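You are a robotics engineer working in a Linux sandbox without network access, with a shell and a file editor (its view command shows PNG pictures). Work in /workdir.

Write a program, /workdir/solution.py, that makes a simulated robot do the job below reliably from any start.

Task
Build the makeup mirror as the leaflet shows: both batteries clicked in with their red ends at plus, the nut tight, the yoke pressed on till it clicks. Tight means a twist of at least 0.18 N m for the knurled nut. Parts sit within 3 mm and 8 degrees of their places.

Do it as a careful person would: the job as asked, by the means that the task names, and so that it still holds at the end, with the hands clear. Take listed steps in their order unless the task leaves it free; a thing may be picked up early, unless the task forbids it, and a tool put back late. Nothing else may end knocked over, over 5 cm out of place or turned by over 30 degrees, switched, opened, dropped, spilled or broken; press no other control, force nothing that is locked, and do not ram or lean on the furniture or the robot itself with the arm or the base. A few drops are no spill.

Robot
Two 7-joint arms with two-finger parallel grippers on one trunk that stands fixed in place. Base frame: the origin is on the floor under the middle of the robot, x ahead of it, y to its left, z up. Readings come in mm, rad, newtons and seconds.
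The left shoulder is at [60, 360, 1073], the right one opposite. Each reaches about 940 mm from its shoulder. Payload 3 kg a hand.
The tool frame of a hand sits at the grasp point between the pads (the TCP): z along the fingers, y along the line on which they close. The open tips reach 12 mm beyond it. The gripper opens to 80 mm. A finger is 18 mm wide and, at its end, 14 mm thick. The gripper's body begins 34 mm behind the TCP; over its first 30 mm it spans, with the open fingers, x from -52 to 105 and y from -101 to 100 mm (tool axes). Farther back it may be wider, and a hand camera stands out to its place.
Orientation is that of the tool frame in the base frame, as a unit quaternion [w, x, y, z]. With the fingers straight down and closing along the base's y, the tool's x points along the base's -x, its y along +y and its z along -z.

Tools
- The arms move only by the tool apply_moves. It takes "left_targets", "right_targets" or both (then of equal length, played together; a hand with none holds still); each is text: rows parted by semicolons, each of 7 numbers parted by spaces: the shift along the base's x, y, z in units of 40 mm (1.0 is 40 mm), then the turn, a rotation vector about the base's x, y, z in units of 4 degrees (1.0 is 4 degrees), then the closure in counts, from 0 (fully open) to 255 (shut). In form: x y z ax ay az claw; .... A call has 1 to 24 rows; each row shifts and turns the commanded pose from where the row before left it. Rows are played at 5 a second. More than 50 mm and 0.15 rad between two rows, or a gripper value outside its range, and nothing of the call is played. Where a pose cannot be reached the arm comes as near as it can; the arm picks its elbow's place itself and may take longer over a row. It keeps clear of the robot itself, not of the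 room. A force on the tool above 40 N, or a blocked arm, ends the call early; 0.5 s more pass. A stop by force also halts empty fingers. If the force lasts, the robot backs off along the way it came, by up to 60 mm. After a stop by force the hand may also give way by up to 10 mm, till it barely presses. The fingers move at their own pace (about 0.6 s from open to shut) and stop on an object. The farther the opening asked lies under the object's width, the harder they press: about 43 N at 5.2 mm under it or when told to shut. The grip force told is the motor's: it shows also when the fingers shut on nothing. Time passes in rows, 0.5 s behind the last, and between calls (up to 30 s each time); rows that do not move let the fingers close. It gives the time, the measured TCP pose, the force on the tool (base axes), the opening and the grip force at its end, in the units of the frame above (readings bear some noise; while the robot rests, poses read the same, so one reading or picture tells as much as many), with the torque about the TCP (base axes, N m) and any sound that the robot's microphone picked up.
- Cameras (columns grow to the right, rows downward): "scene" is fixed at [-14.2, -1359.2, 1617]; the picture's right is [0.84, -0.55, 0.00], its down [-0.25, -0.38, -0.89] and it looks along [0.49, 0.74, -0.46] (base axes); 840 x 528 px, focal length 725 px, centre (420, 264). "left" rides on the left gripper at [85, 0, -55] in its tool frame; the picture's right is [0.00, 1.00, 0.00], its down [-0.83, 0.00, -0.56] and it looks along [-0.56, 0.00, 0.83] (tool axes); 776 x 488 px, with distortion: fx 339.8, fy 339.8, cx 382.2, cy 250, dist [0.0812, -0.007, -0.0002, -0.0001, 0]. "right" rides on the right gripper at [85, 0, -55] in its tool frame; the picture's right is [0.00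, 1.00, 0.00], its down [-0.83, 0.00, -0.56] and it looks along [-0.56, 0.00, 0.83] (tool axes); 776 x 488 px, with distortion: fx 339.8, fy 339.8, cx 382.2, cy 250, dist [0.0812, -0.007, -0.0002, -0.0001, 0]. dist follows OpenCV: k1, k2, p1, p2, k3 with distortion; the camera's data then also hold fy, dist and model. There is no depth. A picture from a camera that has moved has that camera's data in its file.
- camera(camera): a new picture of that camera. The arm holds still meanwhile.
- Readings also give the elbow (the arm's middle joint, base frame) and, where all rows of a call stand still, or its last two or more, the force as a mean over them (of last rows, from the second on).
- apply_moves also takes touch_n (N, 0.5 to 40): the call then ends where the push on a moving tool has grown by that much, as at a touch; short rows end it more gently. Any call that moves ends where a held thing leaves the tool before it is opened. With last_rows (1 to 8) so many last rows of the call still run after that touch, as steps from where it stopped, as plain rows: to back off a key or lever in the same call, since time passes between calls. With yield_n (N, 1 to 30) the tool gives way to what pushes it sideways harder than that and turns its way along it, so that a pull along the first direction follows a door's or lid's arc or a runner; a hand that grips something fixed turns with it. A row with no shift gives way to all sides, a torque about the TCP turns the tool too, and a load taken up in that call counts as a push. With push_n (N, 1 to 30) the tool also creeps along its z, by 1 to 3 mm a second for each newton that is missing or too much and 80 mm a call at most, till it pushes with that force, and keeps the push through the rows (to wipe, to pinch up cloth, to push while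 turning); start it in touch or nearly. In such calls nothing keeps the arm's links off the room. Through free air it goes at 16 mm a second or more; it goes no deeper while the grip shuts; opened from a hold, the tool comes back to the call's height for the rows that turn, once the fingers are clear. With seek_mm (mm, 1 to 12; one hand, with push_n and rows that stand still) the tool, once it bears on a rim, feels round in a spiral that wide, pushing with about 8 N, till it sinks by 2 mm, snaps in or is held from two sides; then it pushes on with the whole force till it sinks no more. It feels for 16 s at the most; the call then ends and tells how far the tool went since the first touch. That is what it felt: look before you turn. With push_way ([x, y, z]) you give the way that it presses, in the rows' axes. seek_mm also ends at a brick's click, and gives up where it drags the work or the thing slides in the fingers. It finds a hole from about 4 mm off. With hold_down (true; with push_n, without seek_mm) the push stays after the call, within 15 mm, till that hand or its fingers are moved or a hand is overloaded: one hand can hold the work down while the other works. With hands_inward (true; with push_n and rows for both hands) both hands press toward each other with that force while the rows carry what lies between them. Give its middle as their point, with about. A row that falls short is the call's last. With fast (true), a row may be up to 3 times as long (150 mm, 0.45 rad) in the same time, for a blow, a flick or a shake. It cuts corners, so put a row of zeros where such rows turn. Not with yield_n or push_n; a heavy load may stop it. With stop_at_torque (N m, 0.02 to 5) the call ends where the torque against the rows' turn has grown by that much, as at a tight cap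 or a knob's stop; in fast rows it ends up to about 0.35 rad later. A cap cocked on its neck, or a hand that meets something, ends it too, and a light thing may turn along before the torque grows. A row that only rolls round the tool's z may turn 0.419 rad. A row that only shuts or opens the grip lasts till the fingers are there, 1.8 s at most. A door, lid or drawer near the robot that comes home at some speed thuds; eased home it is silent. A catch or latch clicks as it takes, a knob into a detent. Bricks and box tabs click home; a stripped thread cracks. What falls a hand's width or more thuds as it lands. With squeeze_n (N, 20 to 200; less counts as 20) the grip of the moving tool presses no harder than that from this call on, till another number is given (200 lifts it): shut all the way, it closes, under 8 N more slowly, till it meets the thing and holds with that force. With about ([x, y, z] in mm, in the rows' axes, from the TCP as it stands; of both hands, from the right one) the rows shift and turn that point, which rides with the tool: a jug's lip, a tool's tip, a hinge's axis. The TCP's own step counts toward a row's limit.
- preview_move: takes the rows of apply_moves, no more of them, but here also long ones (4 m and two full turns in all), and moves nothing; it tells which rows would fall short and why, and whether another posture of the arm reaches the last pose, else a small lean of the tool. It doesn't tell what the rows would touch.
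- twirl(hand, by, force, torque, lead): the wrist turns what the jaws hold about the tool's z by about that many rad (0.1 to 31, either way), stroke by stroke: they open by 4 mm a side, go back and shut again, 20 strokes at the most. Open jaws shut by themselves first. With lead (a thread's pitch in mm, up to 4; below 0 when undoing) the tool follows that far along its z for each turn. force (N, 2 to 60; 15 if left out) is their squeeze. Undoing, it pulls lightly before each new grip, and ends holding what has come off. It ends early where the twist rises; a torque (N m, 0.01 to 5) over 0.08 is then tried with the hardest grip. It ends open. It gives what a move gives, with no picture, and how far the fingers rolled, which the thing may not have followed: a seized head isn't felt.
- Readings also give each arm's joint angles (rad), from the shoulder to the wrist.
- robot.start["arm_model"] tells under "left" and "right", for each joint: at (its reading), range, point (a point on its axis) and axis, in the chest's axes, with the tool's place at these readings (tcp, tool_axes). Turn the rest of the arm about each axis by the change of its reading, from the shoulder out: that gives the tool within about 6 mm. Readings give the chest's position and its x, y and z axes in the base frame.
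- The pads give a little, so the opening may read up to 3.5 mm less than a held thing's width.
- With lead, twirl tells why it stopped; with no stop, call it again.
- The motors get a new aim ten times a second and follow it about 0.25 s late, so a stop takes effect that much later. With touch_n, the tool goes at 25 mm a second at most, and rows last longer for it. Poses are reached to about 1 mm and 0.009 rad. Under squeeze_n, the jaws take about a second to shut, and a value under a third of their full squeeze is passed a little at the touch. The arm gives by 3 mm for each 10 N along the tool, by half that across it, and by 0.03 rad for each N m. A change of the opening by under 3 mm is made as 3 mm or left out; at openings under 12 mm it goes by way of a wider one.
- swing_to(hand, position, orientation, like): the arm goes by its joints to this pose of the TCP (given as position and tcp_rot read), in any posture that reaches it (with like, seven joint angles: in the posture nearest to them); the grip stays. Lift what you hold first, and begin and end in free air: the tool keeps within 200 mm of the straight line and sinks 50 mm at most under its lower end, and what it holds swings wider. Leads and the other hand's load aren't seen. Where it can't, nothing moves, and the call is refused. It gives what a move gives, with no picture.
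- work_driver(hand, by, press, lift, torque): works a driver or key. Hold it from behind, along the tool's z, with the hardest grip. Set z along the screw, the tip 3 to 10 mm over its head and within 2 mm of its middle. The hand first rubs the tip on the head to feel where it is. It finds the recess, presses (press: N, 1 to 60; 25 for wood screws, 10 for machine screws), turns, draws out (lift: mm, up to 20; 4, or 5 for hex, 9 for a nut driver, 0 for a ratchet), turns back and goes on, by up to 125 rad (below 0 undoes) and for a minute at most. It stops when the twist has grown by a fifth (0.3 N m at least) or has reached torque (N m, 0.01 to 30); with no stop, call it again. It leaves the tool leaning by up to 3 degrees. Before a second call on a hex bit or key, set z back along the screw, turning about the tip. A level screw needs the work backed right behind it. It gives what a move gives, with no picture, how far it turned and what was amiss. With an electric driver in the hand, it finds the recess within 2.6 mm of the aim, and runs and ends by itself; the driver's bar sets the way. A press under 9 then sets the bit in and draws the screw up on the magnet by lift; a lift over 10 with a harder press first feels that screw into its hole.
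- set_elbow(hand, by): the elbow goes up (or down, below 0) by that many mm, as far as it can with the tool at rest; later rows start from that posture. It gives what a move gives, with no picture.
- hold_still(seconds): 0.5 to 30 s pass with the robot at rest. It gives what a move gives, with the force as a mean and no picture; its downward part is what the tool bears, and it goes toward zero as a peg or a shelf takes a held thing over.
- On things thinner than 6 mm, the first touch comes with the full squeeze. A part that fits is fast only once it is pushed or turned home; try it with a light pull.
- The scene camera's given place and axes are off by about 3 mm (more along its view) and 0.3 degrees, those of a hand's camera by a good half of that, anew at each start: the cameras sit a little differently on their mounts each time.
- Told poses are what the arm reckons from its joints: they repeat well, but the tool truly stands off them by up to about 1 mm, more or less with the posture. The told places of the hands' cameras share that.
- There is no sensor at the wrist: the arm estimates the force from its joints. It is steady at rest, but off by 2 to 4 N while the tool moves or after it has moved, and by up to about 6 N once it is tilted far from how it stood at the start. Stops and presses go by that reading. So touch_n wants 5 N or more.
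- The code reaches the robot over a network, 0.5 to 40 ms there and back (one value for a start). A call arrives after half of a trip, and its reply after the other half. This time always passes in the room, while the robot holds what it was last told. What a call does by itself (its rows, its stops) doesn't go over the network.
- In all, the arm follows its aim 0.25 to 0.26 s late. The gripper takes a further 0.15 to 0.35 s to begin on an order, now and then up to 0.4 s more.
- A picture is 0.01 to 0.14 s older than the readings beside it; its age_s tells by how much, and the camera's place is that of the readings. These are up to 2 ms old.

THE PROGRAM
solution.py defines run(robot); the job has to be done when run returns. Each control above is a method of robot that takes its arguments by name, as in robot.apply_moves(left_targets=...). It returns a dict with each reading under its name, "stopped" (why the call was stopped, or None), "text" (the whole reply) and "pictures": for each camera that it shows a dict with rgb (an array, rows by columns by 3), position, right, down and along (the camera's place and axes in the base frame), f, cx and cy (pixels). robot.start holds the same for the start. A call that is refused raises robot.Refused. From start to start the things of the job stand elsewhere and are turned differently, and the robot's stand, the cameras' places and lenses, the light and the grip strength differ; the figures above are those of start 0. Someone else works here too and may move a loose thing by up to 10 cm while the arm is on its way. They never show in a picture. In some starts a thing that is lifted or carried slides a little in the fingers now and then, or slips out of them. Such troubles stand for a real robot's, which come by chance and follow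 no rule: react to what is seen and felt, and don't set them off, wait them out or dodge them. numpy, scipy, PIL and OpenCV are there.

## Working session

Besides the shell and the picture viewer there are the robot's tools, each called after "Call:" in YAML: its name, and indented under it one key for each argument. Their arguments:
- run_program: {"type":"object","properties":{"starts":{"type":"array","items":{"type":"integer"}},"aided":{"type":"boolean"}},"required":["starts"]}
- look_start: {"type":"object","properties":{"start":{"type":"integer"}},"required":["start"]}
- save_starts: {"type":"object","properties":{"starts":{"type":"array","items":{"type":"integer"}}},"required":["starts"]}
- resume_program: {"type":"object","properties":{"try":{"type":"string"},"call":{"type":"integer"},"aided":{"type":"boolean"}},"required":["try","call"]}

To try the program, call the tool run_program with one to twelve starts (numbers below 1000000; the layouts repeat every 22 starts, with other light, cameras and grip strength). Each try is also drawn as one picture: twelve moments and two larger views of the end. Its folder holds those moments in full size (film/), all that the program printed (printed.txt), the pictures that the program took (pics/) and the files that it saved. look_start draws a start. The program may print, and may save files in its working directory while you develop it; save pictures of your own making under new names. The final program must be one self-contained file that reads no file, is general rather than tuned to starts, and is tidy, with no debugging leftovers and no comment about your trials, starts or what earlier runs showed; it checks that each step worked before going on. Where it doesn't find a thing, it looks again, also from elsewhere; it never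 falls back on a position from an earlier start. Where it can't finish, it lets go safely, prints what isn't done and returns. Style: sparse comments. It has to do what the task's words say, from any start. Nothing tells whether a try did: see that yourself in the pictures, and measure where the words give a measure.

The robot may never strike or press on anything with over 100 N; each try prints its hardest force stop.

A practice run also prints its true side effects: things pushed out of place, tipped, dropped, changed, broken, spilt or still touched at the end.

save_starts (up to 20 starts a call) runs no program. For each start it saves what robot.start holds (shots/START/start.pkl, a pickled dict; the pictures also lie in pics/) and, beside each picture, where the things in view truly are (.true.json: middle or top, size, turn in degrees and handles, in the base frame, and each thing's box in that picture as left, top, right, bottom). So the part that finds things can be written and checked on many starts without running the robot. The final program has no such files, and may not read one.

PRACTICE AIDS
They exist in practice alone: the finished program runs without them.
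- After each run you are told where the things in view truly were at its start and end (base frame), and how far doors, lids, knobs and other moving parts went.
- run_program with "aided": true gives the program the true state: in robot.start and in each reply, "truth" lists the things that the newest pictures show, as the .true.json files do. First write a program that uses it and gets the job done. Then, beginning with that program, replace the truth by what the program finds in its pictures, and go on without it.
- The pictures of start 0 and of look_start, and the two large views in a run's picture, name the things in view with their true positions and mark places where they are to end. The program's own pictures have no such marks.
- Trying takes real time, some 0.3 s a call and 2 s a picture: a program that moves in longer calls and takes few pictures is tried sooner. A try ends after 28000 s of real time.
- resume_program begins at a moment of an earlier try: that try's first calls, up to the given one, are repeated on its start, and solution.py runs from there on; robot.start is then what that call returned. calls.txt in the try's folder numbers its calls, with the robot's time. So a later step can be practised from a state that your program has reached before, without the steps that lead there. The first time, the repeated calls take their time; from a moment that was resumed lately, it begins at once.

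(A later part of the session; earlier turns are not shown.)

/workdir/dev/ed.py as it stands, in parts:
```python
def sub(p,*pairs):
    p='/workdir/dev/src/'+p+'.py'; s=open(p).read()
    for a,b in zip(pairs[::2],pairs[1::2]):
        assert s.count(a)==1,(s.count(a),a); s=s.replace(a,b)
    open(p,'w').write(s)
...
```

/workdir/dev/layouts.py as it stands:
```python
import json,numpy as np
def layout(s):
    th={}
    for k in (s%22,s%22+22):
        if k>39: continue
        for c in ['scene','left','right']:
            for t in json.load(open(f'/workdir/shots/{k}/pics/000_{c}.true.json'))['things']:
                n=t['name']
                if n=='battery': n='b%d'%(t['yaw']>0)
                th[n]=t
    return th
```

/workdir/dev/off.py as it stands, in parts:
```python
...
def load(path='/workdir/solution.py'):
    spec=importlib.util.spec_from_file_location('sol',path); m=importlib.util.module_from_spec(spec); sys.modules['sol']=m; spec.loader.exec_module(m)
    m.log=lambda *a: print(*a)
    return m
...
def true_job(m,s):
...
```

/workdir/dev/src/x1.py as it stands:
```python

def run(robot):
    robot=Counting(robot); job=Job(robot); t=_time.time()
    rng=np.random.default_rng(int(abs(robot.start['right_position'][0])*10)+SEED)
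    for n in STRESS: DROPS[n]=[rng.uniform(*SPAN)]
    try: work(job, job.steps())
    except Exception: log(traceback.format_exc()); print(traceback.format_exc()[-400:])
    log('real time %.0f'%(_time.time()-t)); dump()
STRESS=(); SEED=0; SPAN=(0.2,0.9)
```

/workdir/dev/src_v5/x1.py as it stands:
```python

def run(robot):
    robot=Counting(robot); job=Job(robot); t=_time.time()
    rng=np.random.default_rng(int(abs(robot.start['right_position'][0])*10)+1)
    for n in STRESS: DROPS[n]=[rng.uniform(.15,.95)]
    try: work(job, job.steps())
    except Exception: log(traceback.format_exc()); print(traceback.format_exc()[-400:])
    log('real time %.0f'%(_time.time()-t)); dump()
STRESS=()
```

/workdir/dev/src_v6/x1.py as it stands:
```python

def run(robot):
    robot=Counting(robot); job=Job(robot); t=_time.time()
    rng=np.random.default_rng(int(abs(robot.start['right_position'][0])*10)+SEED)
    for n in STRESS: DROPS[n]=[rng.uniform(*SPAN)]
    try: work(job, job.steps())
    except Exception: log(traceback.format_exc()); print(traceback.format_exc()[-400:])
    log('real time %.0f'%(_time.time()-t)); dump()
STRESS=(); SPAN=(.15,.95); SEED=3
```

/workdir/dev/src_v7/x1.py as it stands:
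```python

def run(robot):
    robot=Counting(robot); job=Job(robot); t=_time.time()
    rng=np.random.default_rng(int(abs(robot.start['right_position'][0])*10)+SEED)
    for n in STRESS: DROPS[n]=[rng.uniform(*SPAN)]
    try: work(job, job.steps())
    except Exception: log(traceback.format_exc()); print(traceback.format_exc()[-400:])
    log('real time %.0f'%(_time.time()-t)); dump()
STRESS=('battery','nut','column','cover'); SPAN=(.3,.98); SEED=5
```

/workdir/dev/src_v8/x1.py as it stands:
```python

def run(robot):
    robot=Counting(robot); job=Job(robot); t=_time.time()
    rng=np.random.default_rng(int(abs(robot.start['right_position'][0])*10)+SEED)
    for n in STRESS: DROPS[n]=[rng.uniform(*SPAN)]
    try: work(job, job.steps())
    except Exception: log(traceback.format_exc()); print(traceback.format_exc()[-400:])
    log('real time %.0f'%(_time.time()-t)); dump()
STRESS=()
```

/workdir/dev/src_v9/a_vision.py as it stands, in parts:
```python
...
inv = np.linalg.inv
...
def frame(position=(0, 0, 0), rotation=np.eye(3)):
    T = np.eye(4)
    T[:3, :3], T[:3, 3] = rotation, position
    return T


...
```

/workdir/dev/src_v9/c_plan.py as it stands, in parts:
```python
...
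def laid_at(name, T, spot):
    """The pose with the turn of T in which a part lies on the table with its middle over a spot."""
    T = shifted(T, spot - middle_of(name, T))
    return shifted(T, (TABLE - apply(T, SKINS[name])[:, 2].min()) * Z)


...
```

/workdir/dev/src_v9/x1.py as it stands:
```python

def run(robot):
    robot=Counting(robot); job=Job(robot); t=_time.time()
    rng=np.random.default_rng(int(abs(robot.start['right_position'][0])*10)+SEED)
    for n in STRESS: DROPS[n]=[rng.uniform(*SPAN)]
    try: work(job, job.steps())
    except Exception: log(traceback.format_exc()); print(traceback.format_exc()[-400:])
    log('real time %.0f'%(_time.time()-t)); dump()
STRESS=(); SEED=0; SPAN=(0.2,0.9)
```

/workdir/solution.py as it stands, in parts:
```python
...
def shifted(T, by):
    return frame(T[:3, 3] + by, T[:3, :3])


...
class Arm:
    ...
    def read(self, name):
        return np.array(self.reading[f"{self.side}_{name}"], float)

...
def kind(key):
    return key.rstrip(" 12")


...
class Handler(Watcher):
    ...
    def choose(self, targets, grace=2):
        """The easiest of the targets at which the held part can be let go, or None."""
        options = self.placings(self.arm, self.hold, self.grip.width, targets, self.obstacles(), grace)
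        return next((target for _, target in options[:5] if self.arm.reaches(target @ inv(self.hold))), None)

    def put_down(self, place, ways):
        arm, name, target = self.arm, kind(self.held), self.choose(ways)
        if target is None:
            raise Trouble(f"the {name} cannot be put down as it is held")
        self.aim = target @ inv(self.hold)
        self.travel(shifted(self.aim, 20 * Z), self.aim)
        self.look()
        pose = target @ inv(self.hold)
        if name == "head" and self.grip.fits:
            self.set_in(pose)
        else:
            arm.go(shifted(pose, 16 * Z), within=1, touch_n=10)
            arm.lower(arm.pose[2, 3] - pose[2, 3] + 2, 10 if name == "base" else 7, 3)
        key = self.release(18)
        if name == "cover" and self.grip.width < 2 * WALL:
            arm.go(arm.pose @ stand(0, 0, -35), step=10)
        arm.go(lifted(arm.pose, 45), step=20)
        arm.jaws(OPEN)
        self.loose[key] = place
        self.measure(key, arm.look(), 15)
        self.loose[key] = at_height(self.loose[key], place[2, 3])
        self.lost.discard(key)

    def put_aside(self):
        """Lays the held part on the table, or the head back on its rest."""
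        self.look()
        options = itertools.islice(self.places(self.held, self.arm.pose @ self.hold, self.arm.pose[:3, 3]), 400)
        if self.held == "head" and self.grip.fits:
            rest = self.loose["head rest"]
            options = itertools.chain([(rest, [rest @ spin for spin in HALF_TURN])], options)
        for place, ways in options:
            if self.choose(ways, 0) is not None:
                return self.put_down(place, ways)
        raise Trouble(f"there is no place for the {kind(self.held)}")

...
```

```bash
cd /workdir && python3 - <<'E'
exec(open('dev/ed.py').read())
sub('d_job',
'''    def put_down(self, place, ways):
        arm, name, target = self.arm, kind(self.held), self.choose(ways)
''',
'''    def choose_lay(self, ways, grace=2):
        """As choose; where the fingers would reach the table before the part does, it is let go a little higher."""
        chosen = (self.choose([shifted(way, up * Z) for way in ways], grace) for up in (0, 3, 6))
        return next((target for target in chosen if target is not None), None)

    def put_down(self, place, ways):
        arm, name, target = self.arm, kind(self.held), self.choose_lay(ways)
''',
"if self.choose(ways, 0) is not None:","if self.choose_lay(ways, 0) is not None:")
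E
sed -i "s/^STRESS=.*/STRESS=('battery',); SEED=0; SPAN=(0.2,0.9)/" dev/src/x1.py && dev/mk x1 && python3 -c "import ast;ast.parse(open('solution.py').read())"; cat runs/066_start2003/printed.txt; cat runs/066_start2008/printed.txt; ls runs/066_start2003 runs/066_start2003/pics | head -80
```

```text
2112 lines
readying the base: the base is not where it was
the second battery: stopped in row 7 (right hand): the held thing left the tool
The mirror is built.
the first battery: stopped in row 10 (right hand): the held thing left the tool
the second battery: stopped in row 11 (right hand): the held thing left the tool
The mirror is built.
runs/066_start2003:
calls.txt
dbg.pkl
film
film.png
log.txt
pics
printed.txt
solution.py

runs/066_start2003/pics:
000_left.json
000_left.png
000_right.json
000_right.png
000_scene.json
000_scene.png
002_left.json
002_left.png
007_right.json
007_right.png
009_right.json
009_right.png
013_right.json
013_right.png
020_right.json
020_right.png
027_right.json
027_right.png
030_right.json
030_right.png
034_right.json
034_right.png
037_right.json
037_right.png
040_right.json
040_right.png
047_right.json
047_right.png
049_right.json
049_right.png
055_right.json
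055_right.png
061_right.json
061_right.png
068_right.json
068_right.png
072_right.json
072_right.png
080_right.json
080_right.png
083_right.json
083_right.png
089_right.json
089_right.png
094_right.json
094_right.png
104_right.json
104_right.png
111_right.json
111_right.png
118_right.json
118_right.png
120_right.json
120_right.png
126_right.json
126_right.png
138_right.json
138_right.png
142_right.json
142_right.png
145_right.json
145_right.png
149_right.json
149_right.png
156_right.json
156_right.png
159_right.json
159_right.png
164_right.json
```

Call:
run_program:
  starts: [132,133,134,135,136,137,138,139,140,141,142]
  aided: true

```text
start 132: the program ran to its end; ended at 619 s after 451 calls; force stops 0; side effects: none; picture: runs/068_start132/film.png
truly, at the start (base frame, mm): mirror base middle [769.0, -129.0, 794.0], turned 3.0 degrees; battery cover middle [863.0, 87.0, 759.0], turned 119.0 degrees; column middle [647.0, -167.0, 752.0], turned -60.0 degrees; mirror head middle [913.0, -521.0, 813.0], turned -76.0 degrees; battery middle [648.0, 5.0, 755.0], turned -93.0 degrees; battery middle [692.0, 3.0, 755.0], turned 87.0 degrees; knurled nut middle [702.0, 102.0, 746.0], turned 33.0 degrees; yoke middle [637.0, -433.0, 797.0], turned -58.0 degrees; battery rest middle [670.0, 4.0, 746.0], turned -93.0 degrees; yoke rest middle [637.0, -433.0, 752.0], turned -58.0 degrees
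truly, at the end (base frame, mm): mirror base middle [768.0, -131.0, 794.0], turned 0.0 degrees; battery cover middle [767.0, -131.0, 775.0], turned 150.0 degrees; column middle [767.0, -130.0, 807.0], turned -60.0 degrees; mirror head middle [767.0, -131.0, 919.0], turned 1.0 degrees; knurled nut middle [768.0, -131.0, 826.0], turned -10.0 degrees; yoke middle [768.0, -131.0, 880.0], turned 1.0 degrees; yoke rest middle [637.0, -433.0, 752.0], turned -61.0 degrees
the first battery: dropped on purpose
The mirror is built.

start 133: the program ran to its end; ended at 526 s after 394 calls; force stops 0; side effects: none; picture: runs/068_start133/film.png
truly, at the start (base frame, mm): mirror base middle [669.0, -235.0, 794.0], turned -49.0 degrees; battery cover middle [739.0, -45.0, 759.0], turned 89.0 degrees; column middle [512.0, -134.0, 752.0], turned 14.0 degrees; mirror head middle [798.0, -518.0, 813.0], turned -57.0 degrees; battery middle [575.0, -55.0, 755.0], turned -98.0 degrees; battery middle [619.0, -61.0, 755.0], turned 82.0 degrees; knurled nut middle [547.0, 40.0, 746.0], turned -175.0 degrees; yoke middle [644.0, -562.0, 797.0], turned -73.0 degrees; mirror rest middle [798.0, -518.0, 779.0], turned -57.0 degrees; battery rest middle [597.0, -58.0, 746.0], turned -98.0 degrees; yoke rest middle [644.0, -562.0, 752.0], turned -73.0 degrees
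truly, at the end (base frame, mm): mirror base middle [671.0, -233.0, 794.0], turned -69.0 degrees; battery cover middle [671.0, -233.0, 775.0], turned 66.0 degrees; column middle [671.0, -233.0, 807.0], turned -25.0 degrees; mirror head middle [671.0, -234.0, 919.0], turned -68.0 degrees; battery middle [645.0, -243.0, 767.0], turned -69.0 degrees; battery middle [696.0, -224.0, 767.0], turned -69.0 degrees; knurled nut middle [671.0, -233.0, 826.0], turned 132.0 degrees; yoke middle [671.0, -233.0, 880.0], turned -68.0 degrees; yoke rest middle [644.0, -562.0, 752.0], turned -76.0 degrees
the first battery: dropped on purpose
The mirror is built.

start 134: the program ran to its end; ended at 477 s after 329 calls; force stops 0; side effects: none; picture: runs/068_start134/film.png
truly, at the start (base frame, mm): mirror base middle [740.0, -76.0, 794.0], turned -114.0 degrees; battery cover middle [643.0, 217.0, 759.0], turned 168.0 degrees; column middle [597.0, -88.0, 752.0], turned -48.0 degrees; mirror head middle [770.0, -533.0, 813.0], turned -81.0 degrees; battery middle [485.0, 14.0, 755.0], turned -94.0 degrees; battery middle [529.0, 10.0, 755.0], turned 86.0 degrees; knurled nut middle [756.0, 86.0, 746.0], turned 45.0 degrees; yoke middle [582.0, -342.0, 797.0], turned -100.0 degrees; yoke rest middle [582.0, -342.0, 752.0], turned -100.0 degrees; battery rest middle [507.0, 12.0, 746.0], turned -94.0 degrees
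truly, at the end (base frame, mm): mirror base middle [736.0, -86.0, 794.0], turned -123.0 degrees; battery cover middle [736.0, -86.0, 775.0], turned 44.0 degrees; column middle [736.0, -85.0, 807.0], turned -66.0 degrees; mirror head middle [736.0, -86.0, 919.0], turned 57.0 degrees; battery middle [713.0, -71.0, 767.0], turned -124.0 degrees; battery middle [758.0, -101.0, 767.0], turned -123.0 degrees; knurled nut middle [736.0, -86.0, 826.0], turned 14.0 degrees; yoke middle [736.0, -86.0, 880.0], turned -123.0 degrees; yoke rest middle [582.0, -342.0, 752.0], turned -103.0 degrees
the first battery: dropped on purpose
The mirror is built.

start 135: the program ran to its end; ended at 527 s after 371 calls; force stops 0; side effects: none; picture: runs/068_start135/film.png
truly, at the start (base frame, mm): mirror base middle [674.0, -212.0, 794.0], turned -101.0 degrees; battery cover middle [723.0, 16.0, 759.0], turned -101.0 degrees; column middle [566.0, -121.0, 752.0], turned 26.0 degrees; mirror head middle [774.0, -492.0, 813.0], turned -81.0 degrees; battery middle [552.0, -18.0, 755.0], turned -90.0 degrees; battery middle [596.0, -18.0, 755.0], turned 90.0 degrees; knurled nut middle [590.0, 173.0, 746.0], turned -120.0 degrees; yoke middle [596.0, -417.0, 797.0], turned -103.0 degrees; battery rest middle [574.0, -18.0, 746.0], turned -90.0 degrees; yoke rest middle [596.0, -417.0, 752.0], turned -103.0 degrees; mirror leaflet middle [985.0, 144.0, 873.0], turned -95.0 degrees
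truly, at the end (base frame, mm): mirror base middle [675.0, -210.0, 794.0], turned -103.0 degrees; battery cover middle [675.0, -210.0, 775.0], turned -177.0 degrees; column middle [675.0, -210.0, 807.0], turned 17.0 degrees; mirror head middle [675.0, -211.0, 919.0], turned -103.0 degrees; battery middle [649.0, -204.0, 767.0], turned -103.0 degrees; battery middle [701.0, -216.0, 767.0], turned -104.0 degrees; knurled nut middle [675.0, -210.0, 826.0], turned -177.0 degrees; yoke middle [675.0, -210.0, 880.0], turned -103.0 degrees; yoke rest middle [596.0, -417.0, 752.0], turned -109.0 degrees
the first battery: dropped on purpose
reading the blade: the base's turn was not seen
The mirror is built.

start 136: the program ran to its end; ended at 549 s after 414 calls; force stops 0; side effects: none; picture: runs/068_start136/film.png
truly, at the start (base frame, mm): mirror base middle [767.0, -266.0, 794.0], turned -167.0 degrees; battery cover middle [770.0, 29.0, 759.0], turned -105.0 degrees; column middle [610.0, -154.0, 752.0], turned -73.0 degrees; mirror head middle [787.0, -490.0, 813.0], turned -59.0 degrees; battery middle [578.0, 15.0, 755.0], turned -103.0 degrees; battery middle [621.0, 5.0, 755.0], turned 77.0 degrees; knurled nut middle [738.0, 306.0, 746.0], turned -164.0 degrees; yoke middle [613.0, -415.0, 797.0], turned -116.0 degrees; yoke rest middle [613.0, -415.0, 752.0], turned -116.0 degrees; battery rest middle [600.0, 10.0, 746.0], turned -103.0 degrees; mirror rest middle [787.0, -490.0, 779.0], turned -59.0 degrees
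truly, at the end (base frame, mm): mirror base middle [771.0, -259.0, 794.0], turned -173.0 degrees; battery cover middle [771.0, -258.0, 775.0], turned -84.0 degrees; column middle [771.0, -258.0, 807.0], turned -98.0 degrees; mirror head middle [771.0, -259.0, 919.0], turned 6.0 degrees; knurled nut middle [771.0, -259.0, 826.0], turned 144.0 degrees; yoke middle [771.0, -259.0, 880.0], turned -173.0 degrees; yoke rest middle [613.0, -415.0, 752.0], turned -117.0 degrees
the first battery: dropped on purpose
The mirror is built.

start 137: the program ran to its end; ended at 538 s after 390 calls; force stops 0; side effects: none; picture: runs/068_start137/film.png
truly, at the start (base frame, mm): mirror base middle [666.0, -227.0, 794.0], turned -177.0 degrees; battery cover middle [837.0, -140.0, 759.0], turned -176.0 degrees; column middle [763.0, -1.0, 752.0], turned 67.0 degrees; mirror head middle [953.0, -515.0, 813.0], turned -89.0 degrees; battery middle [596.0, -61.0, 755.0], turned -86.0 degrees; battery middle [640.0, -57.0, 755.0], turned 94.0 degrees; knurled nut middle [753.0, 88.0, 746.0], turned -50.0 degrees; yoke middle [733.0, -456.0, 797.0], turned -106.0 degrees; yoke rest middle [733.0, -456.0, 752.0], turned -106.0 degrees; battery rest middle [618.0, -59.0, 746.0], turned -86.0 degrees; mirror rest middle [953.0, -515.0, 779.0], turned -89.0 degrees
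truly, at the end (base frame, mm): mirror base middle [667.0, -226.0, 794.0], turned 168.0 degrees; battery cover middle [668.0, -225.0, 775.0], turned 113.0 degrees; column middle [668.0, -225.0, 807.0], turned -35.0 degrees; mirror head middle [667.0, -225.0, 919.0], turned -11.0 degrees; battery middle [662.0, -252.0, 767.0], turned 168.0 degrees; battery middle [673.0, -199.0, 767.0], turned 169.0 degrees; knurled nut middle [667.0, -226.0, 826.0], turned -126.0 degrees; yoke middle [667.0, -226.0, 880.0], turned -11.0 degrees; yoke rest middle [733.0, -456.0, 752.0], turned -107.0 degrees
the first battery: dropped on purpose
the nut: stopped in row 8 (right hand): the held thing left the tool
The mirror is built.

start 138: the program ran to its end; ended at 559 s after 389 calls; force stops 0; side effects: none; picture: runs/068_start138/film.png
truly, at the start (base frame, mm): mirror base middle [791.0, -170.0, 794.0], turned 149.0 degrees; battery cover middle [853.0, 37.0, 759.0], turned 128.0 degrees; column middle [664.0, 167.0, 752.0], turned -121.0 degrees; mirror head middle [960.0, -403.0, 813.0], turned -62.0 degrees; battery middle [620.0, 74.0, 755.0], turned -82.0 degrees; battery middle [664.0, 81.0, 755.0], turned 98.0 degrees; knurled nut middle [654.0, 258.0, 746.0], turned -157.0 degrees; yoke middle [625.0, -434.0, 797.0], turned -86.0 degrees; battery rest middle [642.0, 78.0, 746.0], turned -82.0 degrees; yoke rest middle [625.0, -434.0, 752.0], turned -86.0 degrees
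truly, at the end (base frame, mm): mirror base middle [783.0, -170.0, 794.0], turned 151.0 degrees; battery cover middle [784.0, -170.0, 775.0], turned 175.0 degrees; column middle [783.0, -169.0, 807.0], turned 121.0 degrees; mirror head middle [783.0, -170.0, 919.0], turned -29.0 degrees; battery middle [770.0, -193.0, 767.0], turned 151.0 degrees; battery middle [796.0, -146.0, 767.0], turned 151.0 degrees; knurled nut middle [783.0, -170.0, 826.0], turned 82.0 degrees; yoke middle [783.0, -170.0, 880.0], turned -28.0 degrees; yoke rest middle [625.0, -434.0, 752.0], turned -93.0 degrees
the first battery: dropped on purpose
The mirror is built.

start 139: the program ran to its end; ended at 495 s after 354 calls; force stops 0; side effects: none; picture: runs/068_start139/film.png
truly, at the start (base frame, mm): mirror base middle [783.0, -191.0, 794.0], turned -130.0 degrees; battery cover middle [680.0, 264.0, 759.0], turned 67.0 degrees; column middle [785.0, 50.0, 752.0], turned 140.0 degrees; mirror head middle [837.0, -406.0, 813.0], turned -69.0 degrees; battery middle [663.0, 19.0, 755.0], turned -53.0 degrees; battery middle [698.0, 45.0, 755.0], turned 127.0 degrees; knurled nut middle [548.0, 128.0, 746.0], turned 151.0 degrees; yoke middle [582.0, -273.0, 797.0], turned -78.0 degrees; yoke rest middle [582.0, -273.0, 752.0], turned -78.0 degrees; battery rest middle [680.0, 32.0, 746.0], turned -53.0 degrees; mirror leaflet middle [967.0, 179.0, 873.0], turned -100.0 degrees
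truly, at the end (base frame, mm): mirror base middle [785.0, -189.0, 794.0], turned -155.0 degrees; battery cover middle [786.0, -189.0, 775.0], turned -58.0 degrees; column middle [785.0, -189.0, 807.0], turned 73.0 degrees; mirror head middle [785.0, -189.0, 919.0], turned 25.0 degrees; battery middle [774.0, -165.0, 767.0], turned -154.0 degrees; battery middle [797.0, -214.0, 767.0], turned -156.0 degrees; knurled nut middle [785.0, -189.0, 826.0], turned 90.0 degrees; yoke middle [785.0, -189.0, 880.0], turned -155.0 degrees; yoke rest middle [582.0, -273.0, 752.0], turned -81.0 degrees
the first battery: dropped on purpose
The mirror is built.

start 140: the program ran to its end; ended at 506 s after 370 calls; force stops 0; side effects: none; picture: runs/068_start140/film.png
truly, at the start (base frame, mm): mirror base middle [692.0, -198.0, 794.0], turned 173.0 degrees; battery cover middle [755.0, 148.0, 759.0], turned 139.0 degrees; column middle [738.0, -12.0, 752.0], turned -43.0 degrees; mirror head middle [838.0, -478.0, 813.0], turned -123.0 degrees; battery middle [527.0, 0.0, 755.0], turned -106.0 degrees; battery middle [570.0, -12.0, 755.0], turned 74.0 degrees; knurled nut middle [677.0, 328.0, 746.0], turned 160.0 degrees; yoke middle [633.0, -388.0, 797.0], turned -59.0 degrees; battery rest middle [548.0, -6.0, 746.0], turned -106.0 degrees; yoke rest middle [633.0, -388.0, 752.0], turned -59.0 degrees
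truly, at the end (base frame, mm): mirror base middle [693.0, -198.0, 794.0], turned 161.0 degrees; battery cover middle [693.0, -198.0, 775.0], turned 137.0 degrees; column middle [693.0, -198.0, 807.0], turned -63.0 degrees; mirror head middle [694.0, -198.0, 919.0], turned -19.0 degrees; knurled nut middle [693.0, -198.0, 826.0], turned 80.0 degrees; yoke middle [693.0, -198.0, 880.0], turned -19.0 degrees; yoke rest middle [633.0, -389.0, 752.0], turned -62.0 degrees
the first battery: dropped on purpose
The mirror is built.

start 141: the program ran to its end; ended at 564 s after 408 calls; force stops 0; side effects: none; picture: runs/068_start141/film.png
truly, at the start (base frame, mm): mirror base middle [770.0, 76.0, 794.0], turned -2.0 degrees; battery cover middle [753.0, 308.0, 759.0], turned -115.0 degrees; column middle [672.0, -52.0, 752.0], turned -177.0 degrees; mirror head middle [730.0, -387.0, 813.0], turned -94.0 degrees; battery middle [555.0, 45.0, 755.0], turned -78.0 degrees; battery middle [598.0, 54.0, 755.0], turned 102.0 degrees; knurled nut middle [594.0, 298.0, 746.0], turned 47.0 degrees; yoke middle [586.0, -416.0, 797.0], turned -89.0 degrees; battery rest middle [576.0, 50.0, 746.0], turned -78.0 degrees
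truly, at the end (base frame, mm): mirror base middle [721.0, 26.0, 794.0], turned 14.0 degrees; battery cover middle [721.0, 26.0, 775.0], turned -55.0 degrees; column middle [721.0, 26.0, 807.0], turned -178.0 degrees; mirror head middle [721.0, 26.0, 919.0], turned 14.0 degrees; battery middle [715.0, 52.0, 767.0], turned 15.0 degrees; battery middle [728.0, 0.0, 767.0], turned 14.0 degrees; knurled nut middle [721.0, 26.0, 826.0], turned -39.0 degrees; yoke middle [721.0, 26.0, 880.0], turned -166.0 degrees; yoke rest middle [586.0, -416.0, 752.0], turned -92.0 degrees; mirror rest middle [730.0, -387.0, 779.0], turned -94.0 degrees
the first battery: dropped on purpose
The mirror is built.

start 142: the program ran to its end; ended at 474 s after 329 calls; force stops 0; side effects: none; picture: runs/068_start142/film.png
truly, at the start (base frame, mm): mirror base middle [738.0, -209.0, 794.0], turned 2.0 degrees; battery cover middle [781.0, 86.0, 759.0], turned 95.0 degrees; column middle [643.0, -235.0, 752.0], turned 101.0 degrees; mirror head middle [847.0, -400.0, 813.0], turned -98.0 degrees; battery middle [571.0, 15.0, 755.0], turned -94.0 degrees; battery middle [615.0, 12.0, 755.0], turned 86.0 degrees; knurled nut middle [667.0, 197.0, 746.0], turned 63.0 degrees; yoke middle [610.0, -363.0, 797.0], turned -118.0 degrees; battery rest middle [593.0, 14.0, 746.0], turned -94.0 degrees; yoke rest middle [610.0, -363.0, 752.0], turned -118.0 degrees; mirror rest middle [847.0, -400.0, 779.0], turned -98.0 degrees
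truly, at the end (base frame, mm): mirror base middle [739.0, -207.0, 794.0], turned -9.0 degrees; battery cover middle [739.0, -206.0, 775.0], turned -79.0 degrees; column middle [739.0, -207.0, 807.0], turned 89.0 degrees; mirror head middle [739.0, -207.0, 919.0], turned -6.0 degrees; battery middle [735.0, -234.0, 767.0], turned -8.0 degrees; battery middle [743.0, -180.0, 767.0], turned -10.0 degrees; knurled nut middle [739.0, -207.0, 826.0], turned -109.0 degrees; yoke middle [739.0, -207.0, 880.0], turned 174.0 degrees; yoke rest middle [609.0, -363.0, 752.0], turned -121.0 degrees
the first battery: dropped on purpose
The mirror is built.
```

```bash
cd /workdir && cat dev/off.py; cat runs/065_start2008/printed.txt; cat runs/065_start2003/printed.txt; ls runs/065_start2003/pics | wc -l; grep -n "held thing" runs/065_start2003/calls.txt | head; head -5 runs/065_start2003/calls.txt | cut -c1-200
```

```text
import sys,pickle,importlib.util,numpy as np,os
def load(path='/workdir/solution.py'):
    spec=importlib.util.spec_from_file_location('sol',path); m=importlib.util.module_from_spec(spec); sys.modules['sol']=m; spec.loader.exec_module(m)
    m.log=lambda *a: print(*a)
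    return m
class Fake:
    Refused=Exception
    def __init__(s,start): s.start=pickle.load(open('/workdir/shots/%d/start.pkl'%start,'rb')); s.truth=[]
def job_of(m,run,tag):
    d=pickle.load(open('/workdir/runs/%s/dbg.pkl'%run,'rb')); st=d['states'][tag]
    j=m.Job(Fake(int(run.split('start')[1])%22)); j.__dict__.update(st['job'])
    for a in (j.left,j.right): a.__dict__.update(st['arms'][a.side])
    return j
def true_job(m,s):
    import layouts
    L=layouts.layout(s); j=m.Job(Fake(s)); j.wall=520.
    def P(n,z): t=L[n]; return m.frame((*t['centre'][:2],z),m.turn(m.Z,t['yaw']))
    j.loose={'base':P('mirror base',740),'cover':P('battery cover',740),'column':P('column',740),'nut':P('knurled nut',740),'yoke':P('yoke',752),'head':P('mirror head',813),'battery 1':P('b0',755),'battery 2':P('b1',755)}
    j.rests={'yoke':j.loose['yoke'],'head':j.loose['head'],'battery':P('battery rest',755)}
    f='/workdir/dev/leaflets.pkl'
    if os.path.exists(f) and s%22 in pickle.load(open(f,'rb')): j.loose['leaflet']=pickle.load(open(f,'rb'))[s%22]
    return j
readying the base: the base is not where it was
the first battery: stopped in row 9 (right hand): the held thing left the tool
the second battery: stopped in row 7 (right hand): the held thing left the tool
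the second battery: the battery cannot be put down as it is held
the second battery: there is no place for the battery
the second battery: there is no place for the battery
the second battery: there is no place for the battery
the second battery: there is no place for the battery
the second battery: there is no place for the battery
the second battery: there is no place for the battery
the second battery: there is no place for the battery
the second battery: there is no place for the battery
Not done: the second battery, the cover, the column, the nut, tightening the nut, reading the blade, the yoke, the mirror head, putting the head's rest back
readying the base: the base slid in the fingers
the second battery: stopped in row 10 (right hand): the held thing left the tool
the second battery: the battery was not found
the second battery: the battery was not found
the second battery: the battery could not be gripped where it was
the second battery: the battery was not found
the second battery: the battery was not found
the second battery: the battery was not found
the second battery: the battery was not found
the second battery: the battery was not found
the second battery: the battery was not found
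Not done: the second battery, the cover, the column, the nut, tightening the nut, reading the blade, the yoke, the mirror head, putting the head's rest back
374
1 1.4 s apply_moves
2 1.4 s camera
3 1.4 s preview_move
4 5.0 s apply_moves
5 7.4 s apply_moves
```

```bash
cd /workdir && cat > /tmp/t1.py <<'E'
import sys; sys.path.insert(0,'/workdir/dev')
import off, numpy as np, time, itertools
m=off.load()
j=off.true_job(m,6)
j.arm=j.right
j.arm.reaches=lambda *a,**k: True
del j.loose['battery 2']
j.held='battery 2'
n=0
for g in m.BATTERY_GRIPS:
    if g.fits: continue
    for deeper in (0,2,4):
        j.grip=g; j.hold=m.shifted(m.inv(g.pose), -deeper*m.Z)
        place=m.laid_at('battery',m.frame(),np.array([620,-330,0.]))
        ways=[m.laid_at('battery',each,np.array([620,-330,0.])) for each in m.ROLLED]
        a=j.choose(ways,0); b=j.choose_lay(ways,0)
        n+=1
        if a is None: print(round(g.cost,1),g.width,deeper,'old',a is not None,'new',None if b is None else round(b[2,3]-place[2,3],1))
print(n)
E
python3 /tmp/t1.py | awk '{print $3,$4,$5,$6,$7}' | sort | uniq -c
```

```text
      1     
     42 0 old False new None
     42 2 old False new None
      1 4 old False new 3.0
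     42 4 old False new None
```

```bash
cd /workdir && sed -i "s/j.held='battery 2'/j.held='battery 2'; del j.loose['yoke']/" /tmp/t1.py && python3 /tmp/t1.py | awk '{print $2,$3,$4,$5,$6,$7}' | sort | uniq -c
```

```text
      1      
     10 13.6 2 old False new 3.0
     15 13.6 4 old False new 3.0
```

```bash
cd /workdir && python3 - <<'E'
import re
L=[l.split() for l in open('runs/065_start2003/calls.txt')]
prev=None
seq=''
for l in L:
    seq+={'apply_moves':'m','camera':'C','preview_move':'p','hold_still':'\nH','swing_to':'S'}.get(l[3],'?')
    if l[3]=='hold_still': seq+='(%s)'%l[0]
print(seq)
E
cat dev/dv.py; cat dev/views.py | head -30
```

```text
mCpmmCmCpmCppppmCmCmmmmCmm
H(27)mmpmCpmCpmCpmCpmCppppmCmCmmmmCpppmCmmmmmCpmCppppppmCmCmmmmCpppmCmmmmmmmCmmmmmCppppmCmCmmmmCpppm
H(123)mmmpmCpmCpmCpmCpmCpmmCpmCpmCpmCpmCpmmCpmCpmCpmCpmCpmCpmmCpmmCpmCpmC
H(191)mmpmCpmCpmCpmCpmmCpmCpmCpmCpmmCpmCpmCpmCpmCpmCpmC
H(241)mmpmCpmCpmCpmCpmCpmmCpmCpmCpmCpmCpmCppppmmmmmm
H(288)mmmSpmCpmCpmCpmCpmCpmCpmCpmCpmCpmCpmCpmCpmCpmCpmmCpmCpmCpmCpmCpmCpmC
H(357)mmpmCpmCpmCpmCpmmCpmCpmCpmCpmCpmmCpmCpmCpmCpmCpmCpmmCpmmCpmCpmC
H(421)mmpmCpmCpmCpmCpmCpmCpmCpmCpmmCpmCpmCpmCpmCpmCpmC
H(470)mmmSpmCpmCpmCpmCpmCpmmCpmCpmCpmCpmCpmmCpmCpmCpmCpmCpmmCpmmCpmCpmCpmC
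H(539)mpmCpmCpmCpmCpmmCpmCpmCpmCpmCpmCpmmCpmCpmCpmCpmCpmCpmCpmmCpmmCpmC
H(605)mmpmCpmCpmCpmCpmCpmCpmCpmCpmCpmCpmCpmCpmCpmCpmmCpmC
H(657)mmpmm
# dev: load the views of a run with truth
import sys,glob,json,pickle,os; sys.path.insert(0,'/workdir/dev')
import off, numpy as np, cv2
from PIL import Image
m=off.load(); m.log=lambda *a:None
globals().update({k:v for k,v in m.__dict__.items() if not k.startswith('__')})
np.set_printoptions(precision=2,suppress=True,linewidth=170)
def rundir(run): return sorted(glob.glob('/workdir/runs/%s'%run) or glob.glob('/workdir/runs/%s*'%run))[0]
def pic(f):
    p=json.load(open(f[:-4]+'.json')); p['rgb']=np.array(Image.open(f).convert('RGB')); return p
class Run:
    def __init__(s,run):
        s.dir=rundir(run); s.d=pickle.load(open(s.dir+'/dbg.pkl','rb'))
        s.files=[(f[:-5]+'.png',json.load(open(f))) for f in sorted(glob.glob(s.dir+'/pics/*.json')) if 'scene' not in f and 'true' not in f]
        s.calls={v['call']:v for v in s.d['views']}
    def view(s,call):
        v=s.calls[call]; c=[(f,j) for f,j in s.files if v['side'] in os.path.basename(f)]
        f=min(c,key=lambda fj:norm(np.array(fj[1]['position'])-v['at'])+1e-4*abs(int(os.path.basename(fj[0])[:3])-call))[0]
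        V=View(pic(f),v['pose'],v['tool'],[(fingers(v['width']),v['tool'])]); V.truth=v['truth']; V.file=f; V.width=v['width']; V.call=call; return V
    def fits(s,name=None): return [f for f in s.d['fits'] if name is None or f['name'].startswith(name)]
def overlay(v,items,size=500,pad=1.2,rot=True,dots=True):
    Q=[]
    for solids,T in items:
        eye=apply(inv(T),v.eye); W=apply(T,outline(solids,eye,norm(eye)/90)[0]); Q.append(v.project(W[v.sees(W)]))
    q=np.concatenate(Q)
    if len(q)==0: return np.zeros((size,size,3),np.uint8)
    mid=(q.min(0)+q.max(0))/2; k=size/(max((q.max(0)-q.min(0)).max(),30)*pad)*(-1 if rot else 1)
    M=np.array([[k,0,size/2-k*mid[0]],[0,k,size/2-k*mid[1]]])
    im=cv2.warpAffine(v.picture['rgb'],M,(size,size),flags=cv2.INTER_CUBIC)
    if dots:
      for p in q@M[:,:2].T+M[:,2]: cv2.circle(im,(int(round(p[0]*8)),int(round(p[1]*8))),8,(0,255,0),-1,cv2.LINE_AA,3)
    return im
def show(ims,cols=2,out='/tmp/a.png'):
    ims=list(ims)
    while len(ims)%cols: ims.append(np.zeros_like(ims[0]))
    Image.fromarray(np.vstack([np.hstack(ims[i:i+cols]) for i in range(0,len(ims),cols)])).save(out)
import sys,pickle,functools; sys.path.insert(0,'/workdir/dev')
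from refine import *
from geo import load,save
from layouts import layout
@functools.lru_cache(None)
def mounts(s,h):
    d=pickle.load(open(f'/workdir/shots/{s}/start.pkl','rb')); p=d['pictures'][h]
    q=d[h+'_tcp_rot']; tool=frame(d[h+'_position'],Rot.from_quat([*q[1:],q[0]]).as_matrix()); cam=camera_pose(p)
    T,share=fit(PADS,tool,[View(p,cam,tool)],np.array([1.5,1.5,2.5,.15,.15,.15]),cam,30)
    return inv(tool)@cam, inv(T)@cam
def view(f,s=11,w=80,cal=True):
    p=load(f); h='left' if 'left' in f.split('/')[-1] else 'right'; told,true=mounts(s,h)
    tool=camera_pose(p)@inv(told)
    return View(p,tool@(true if cal else told),tool,[(fingers(w),tool)])
R='/workdir/runs/%03d_start11/pics/%s.png'
```

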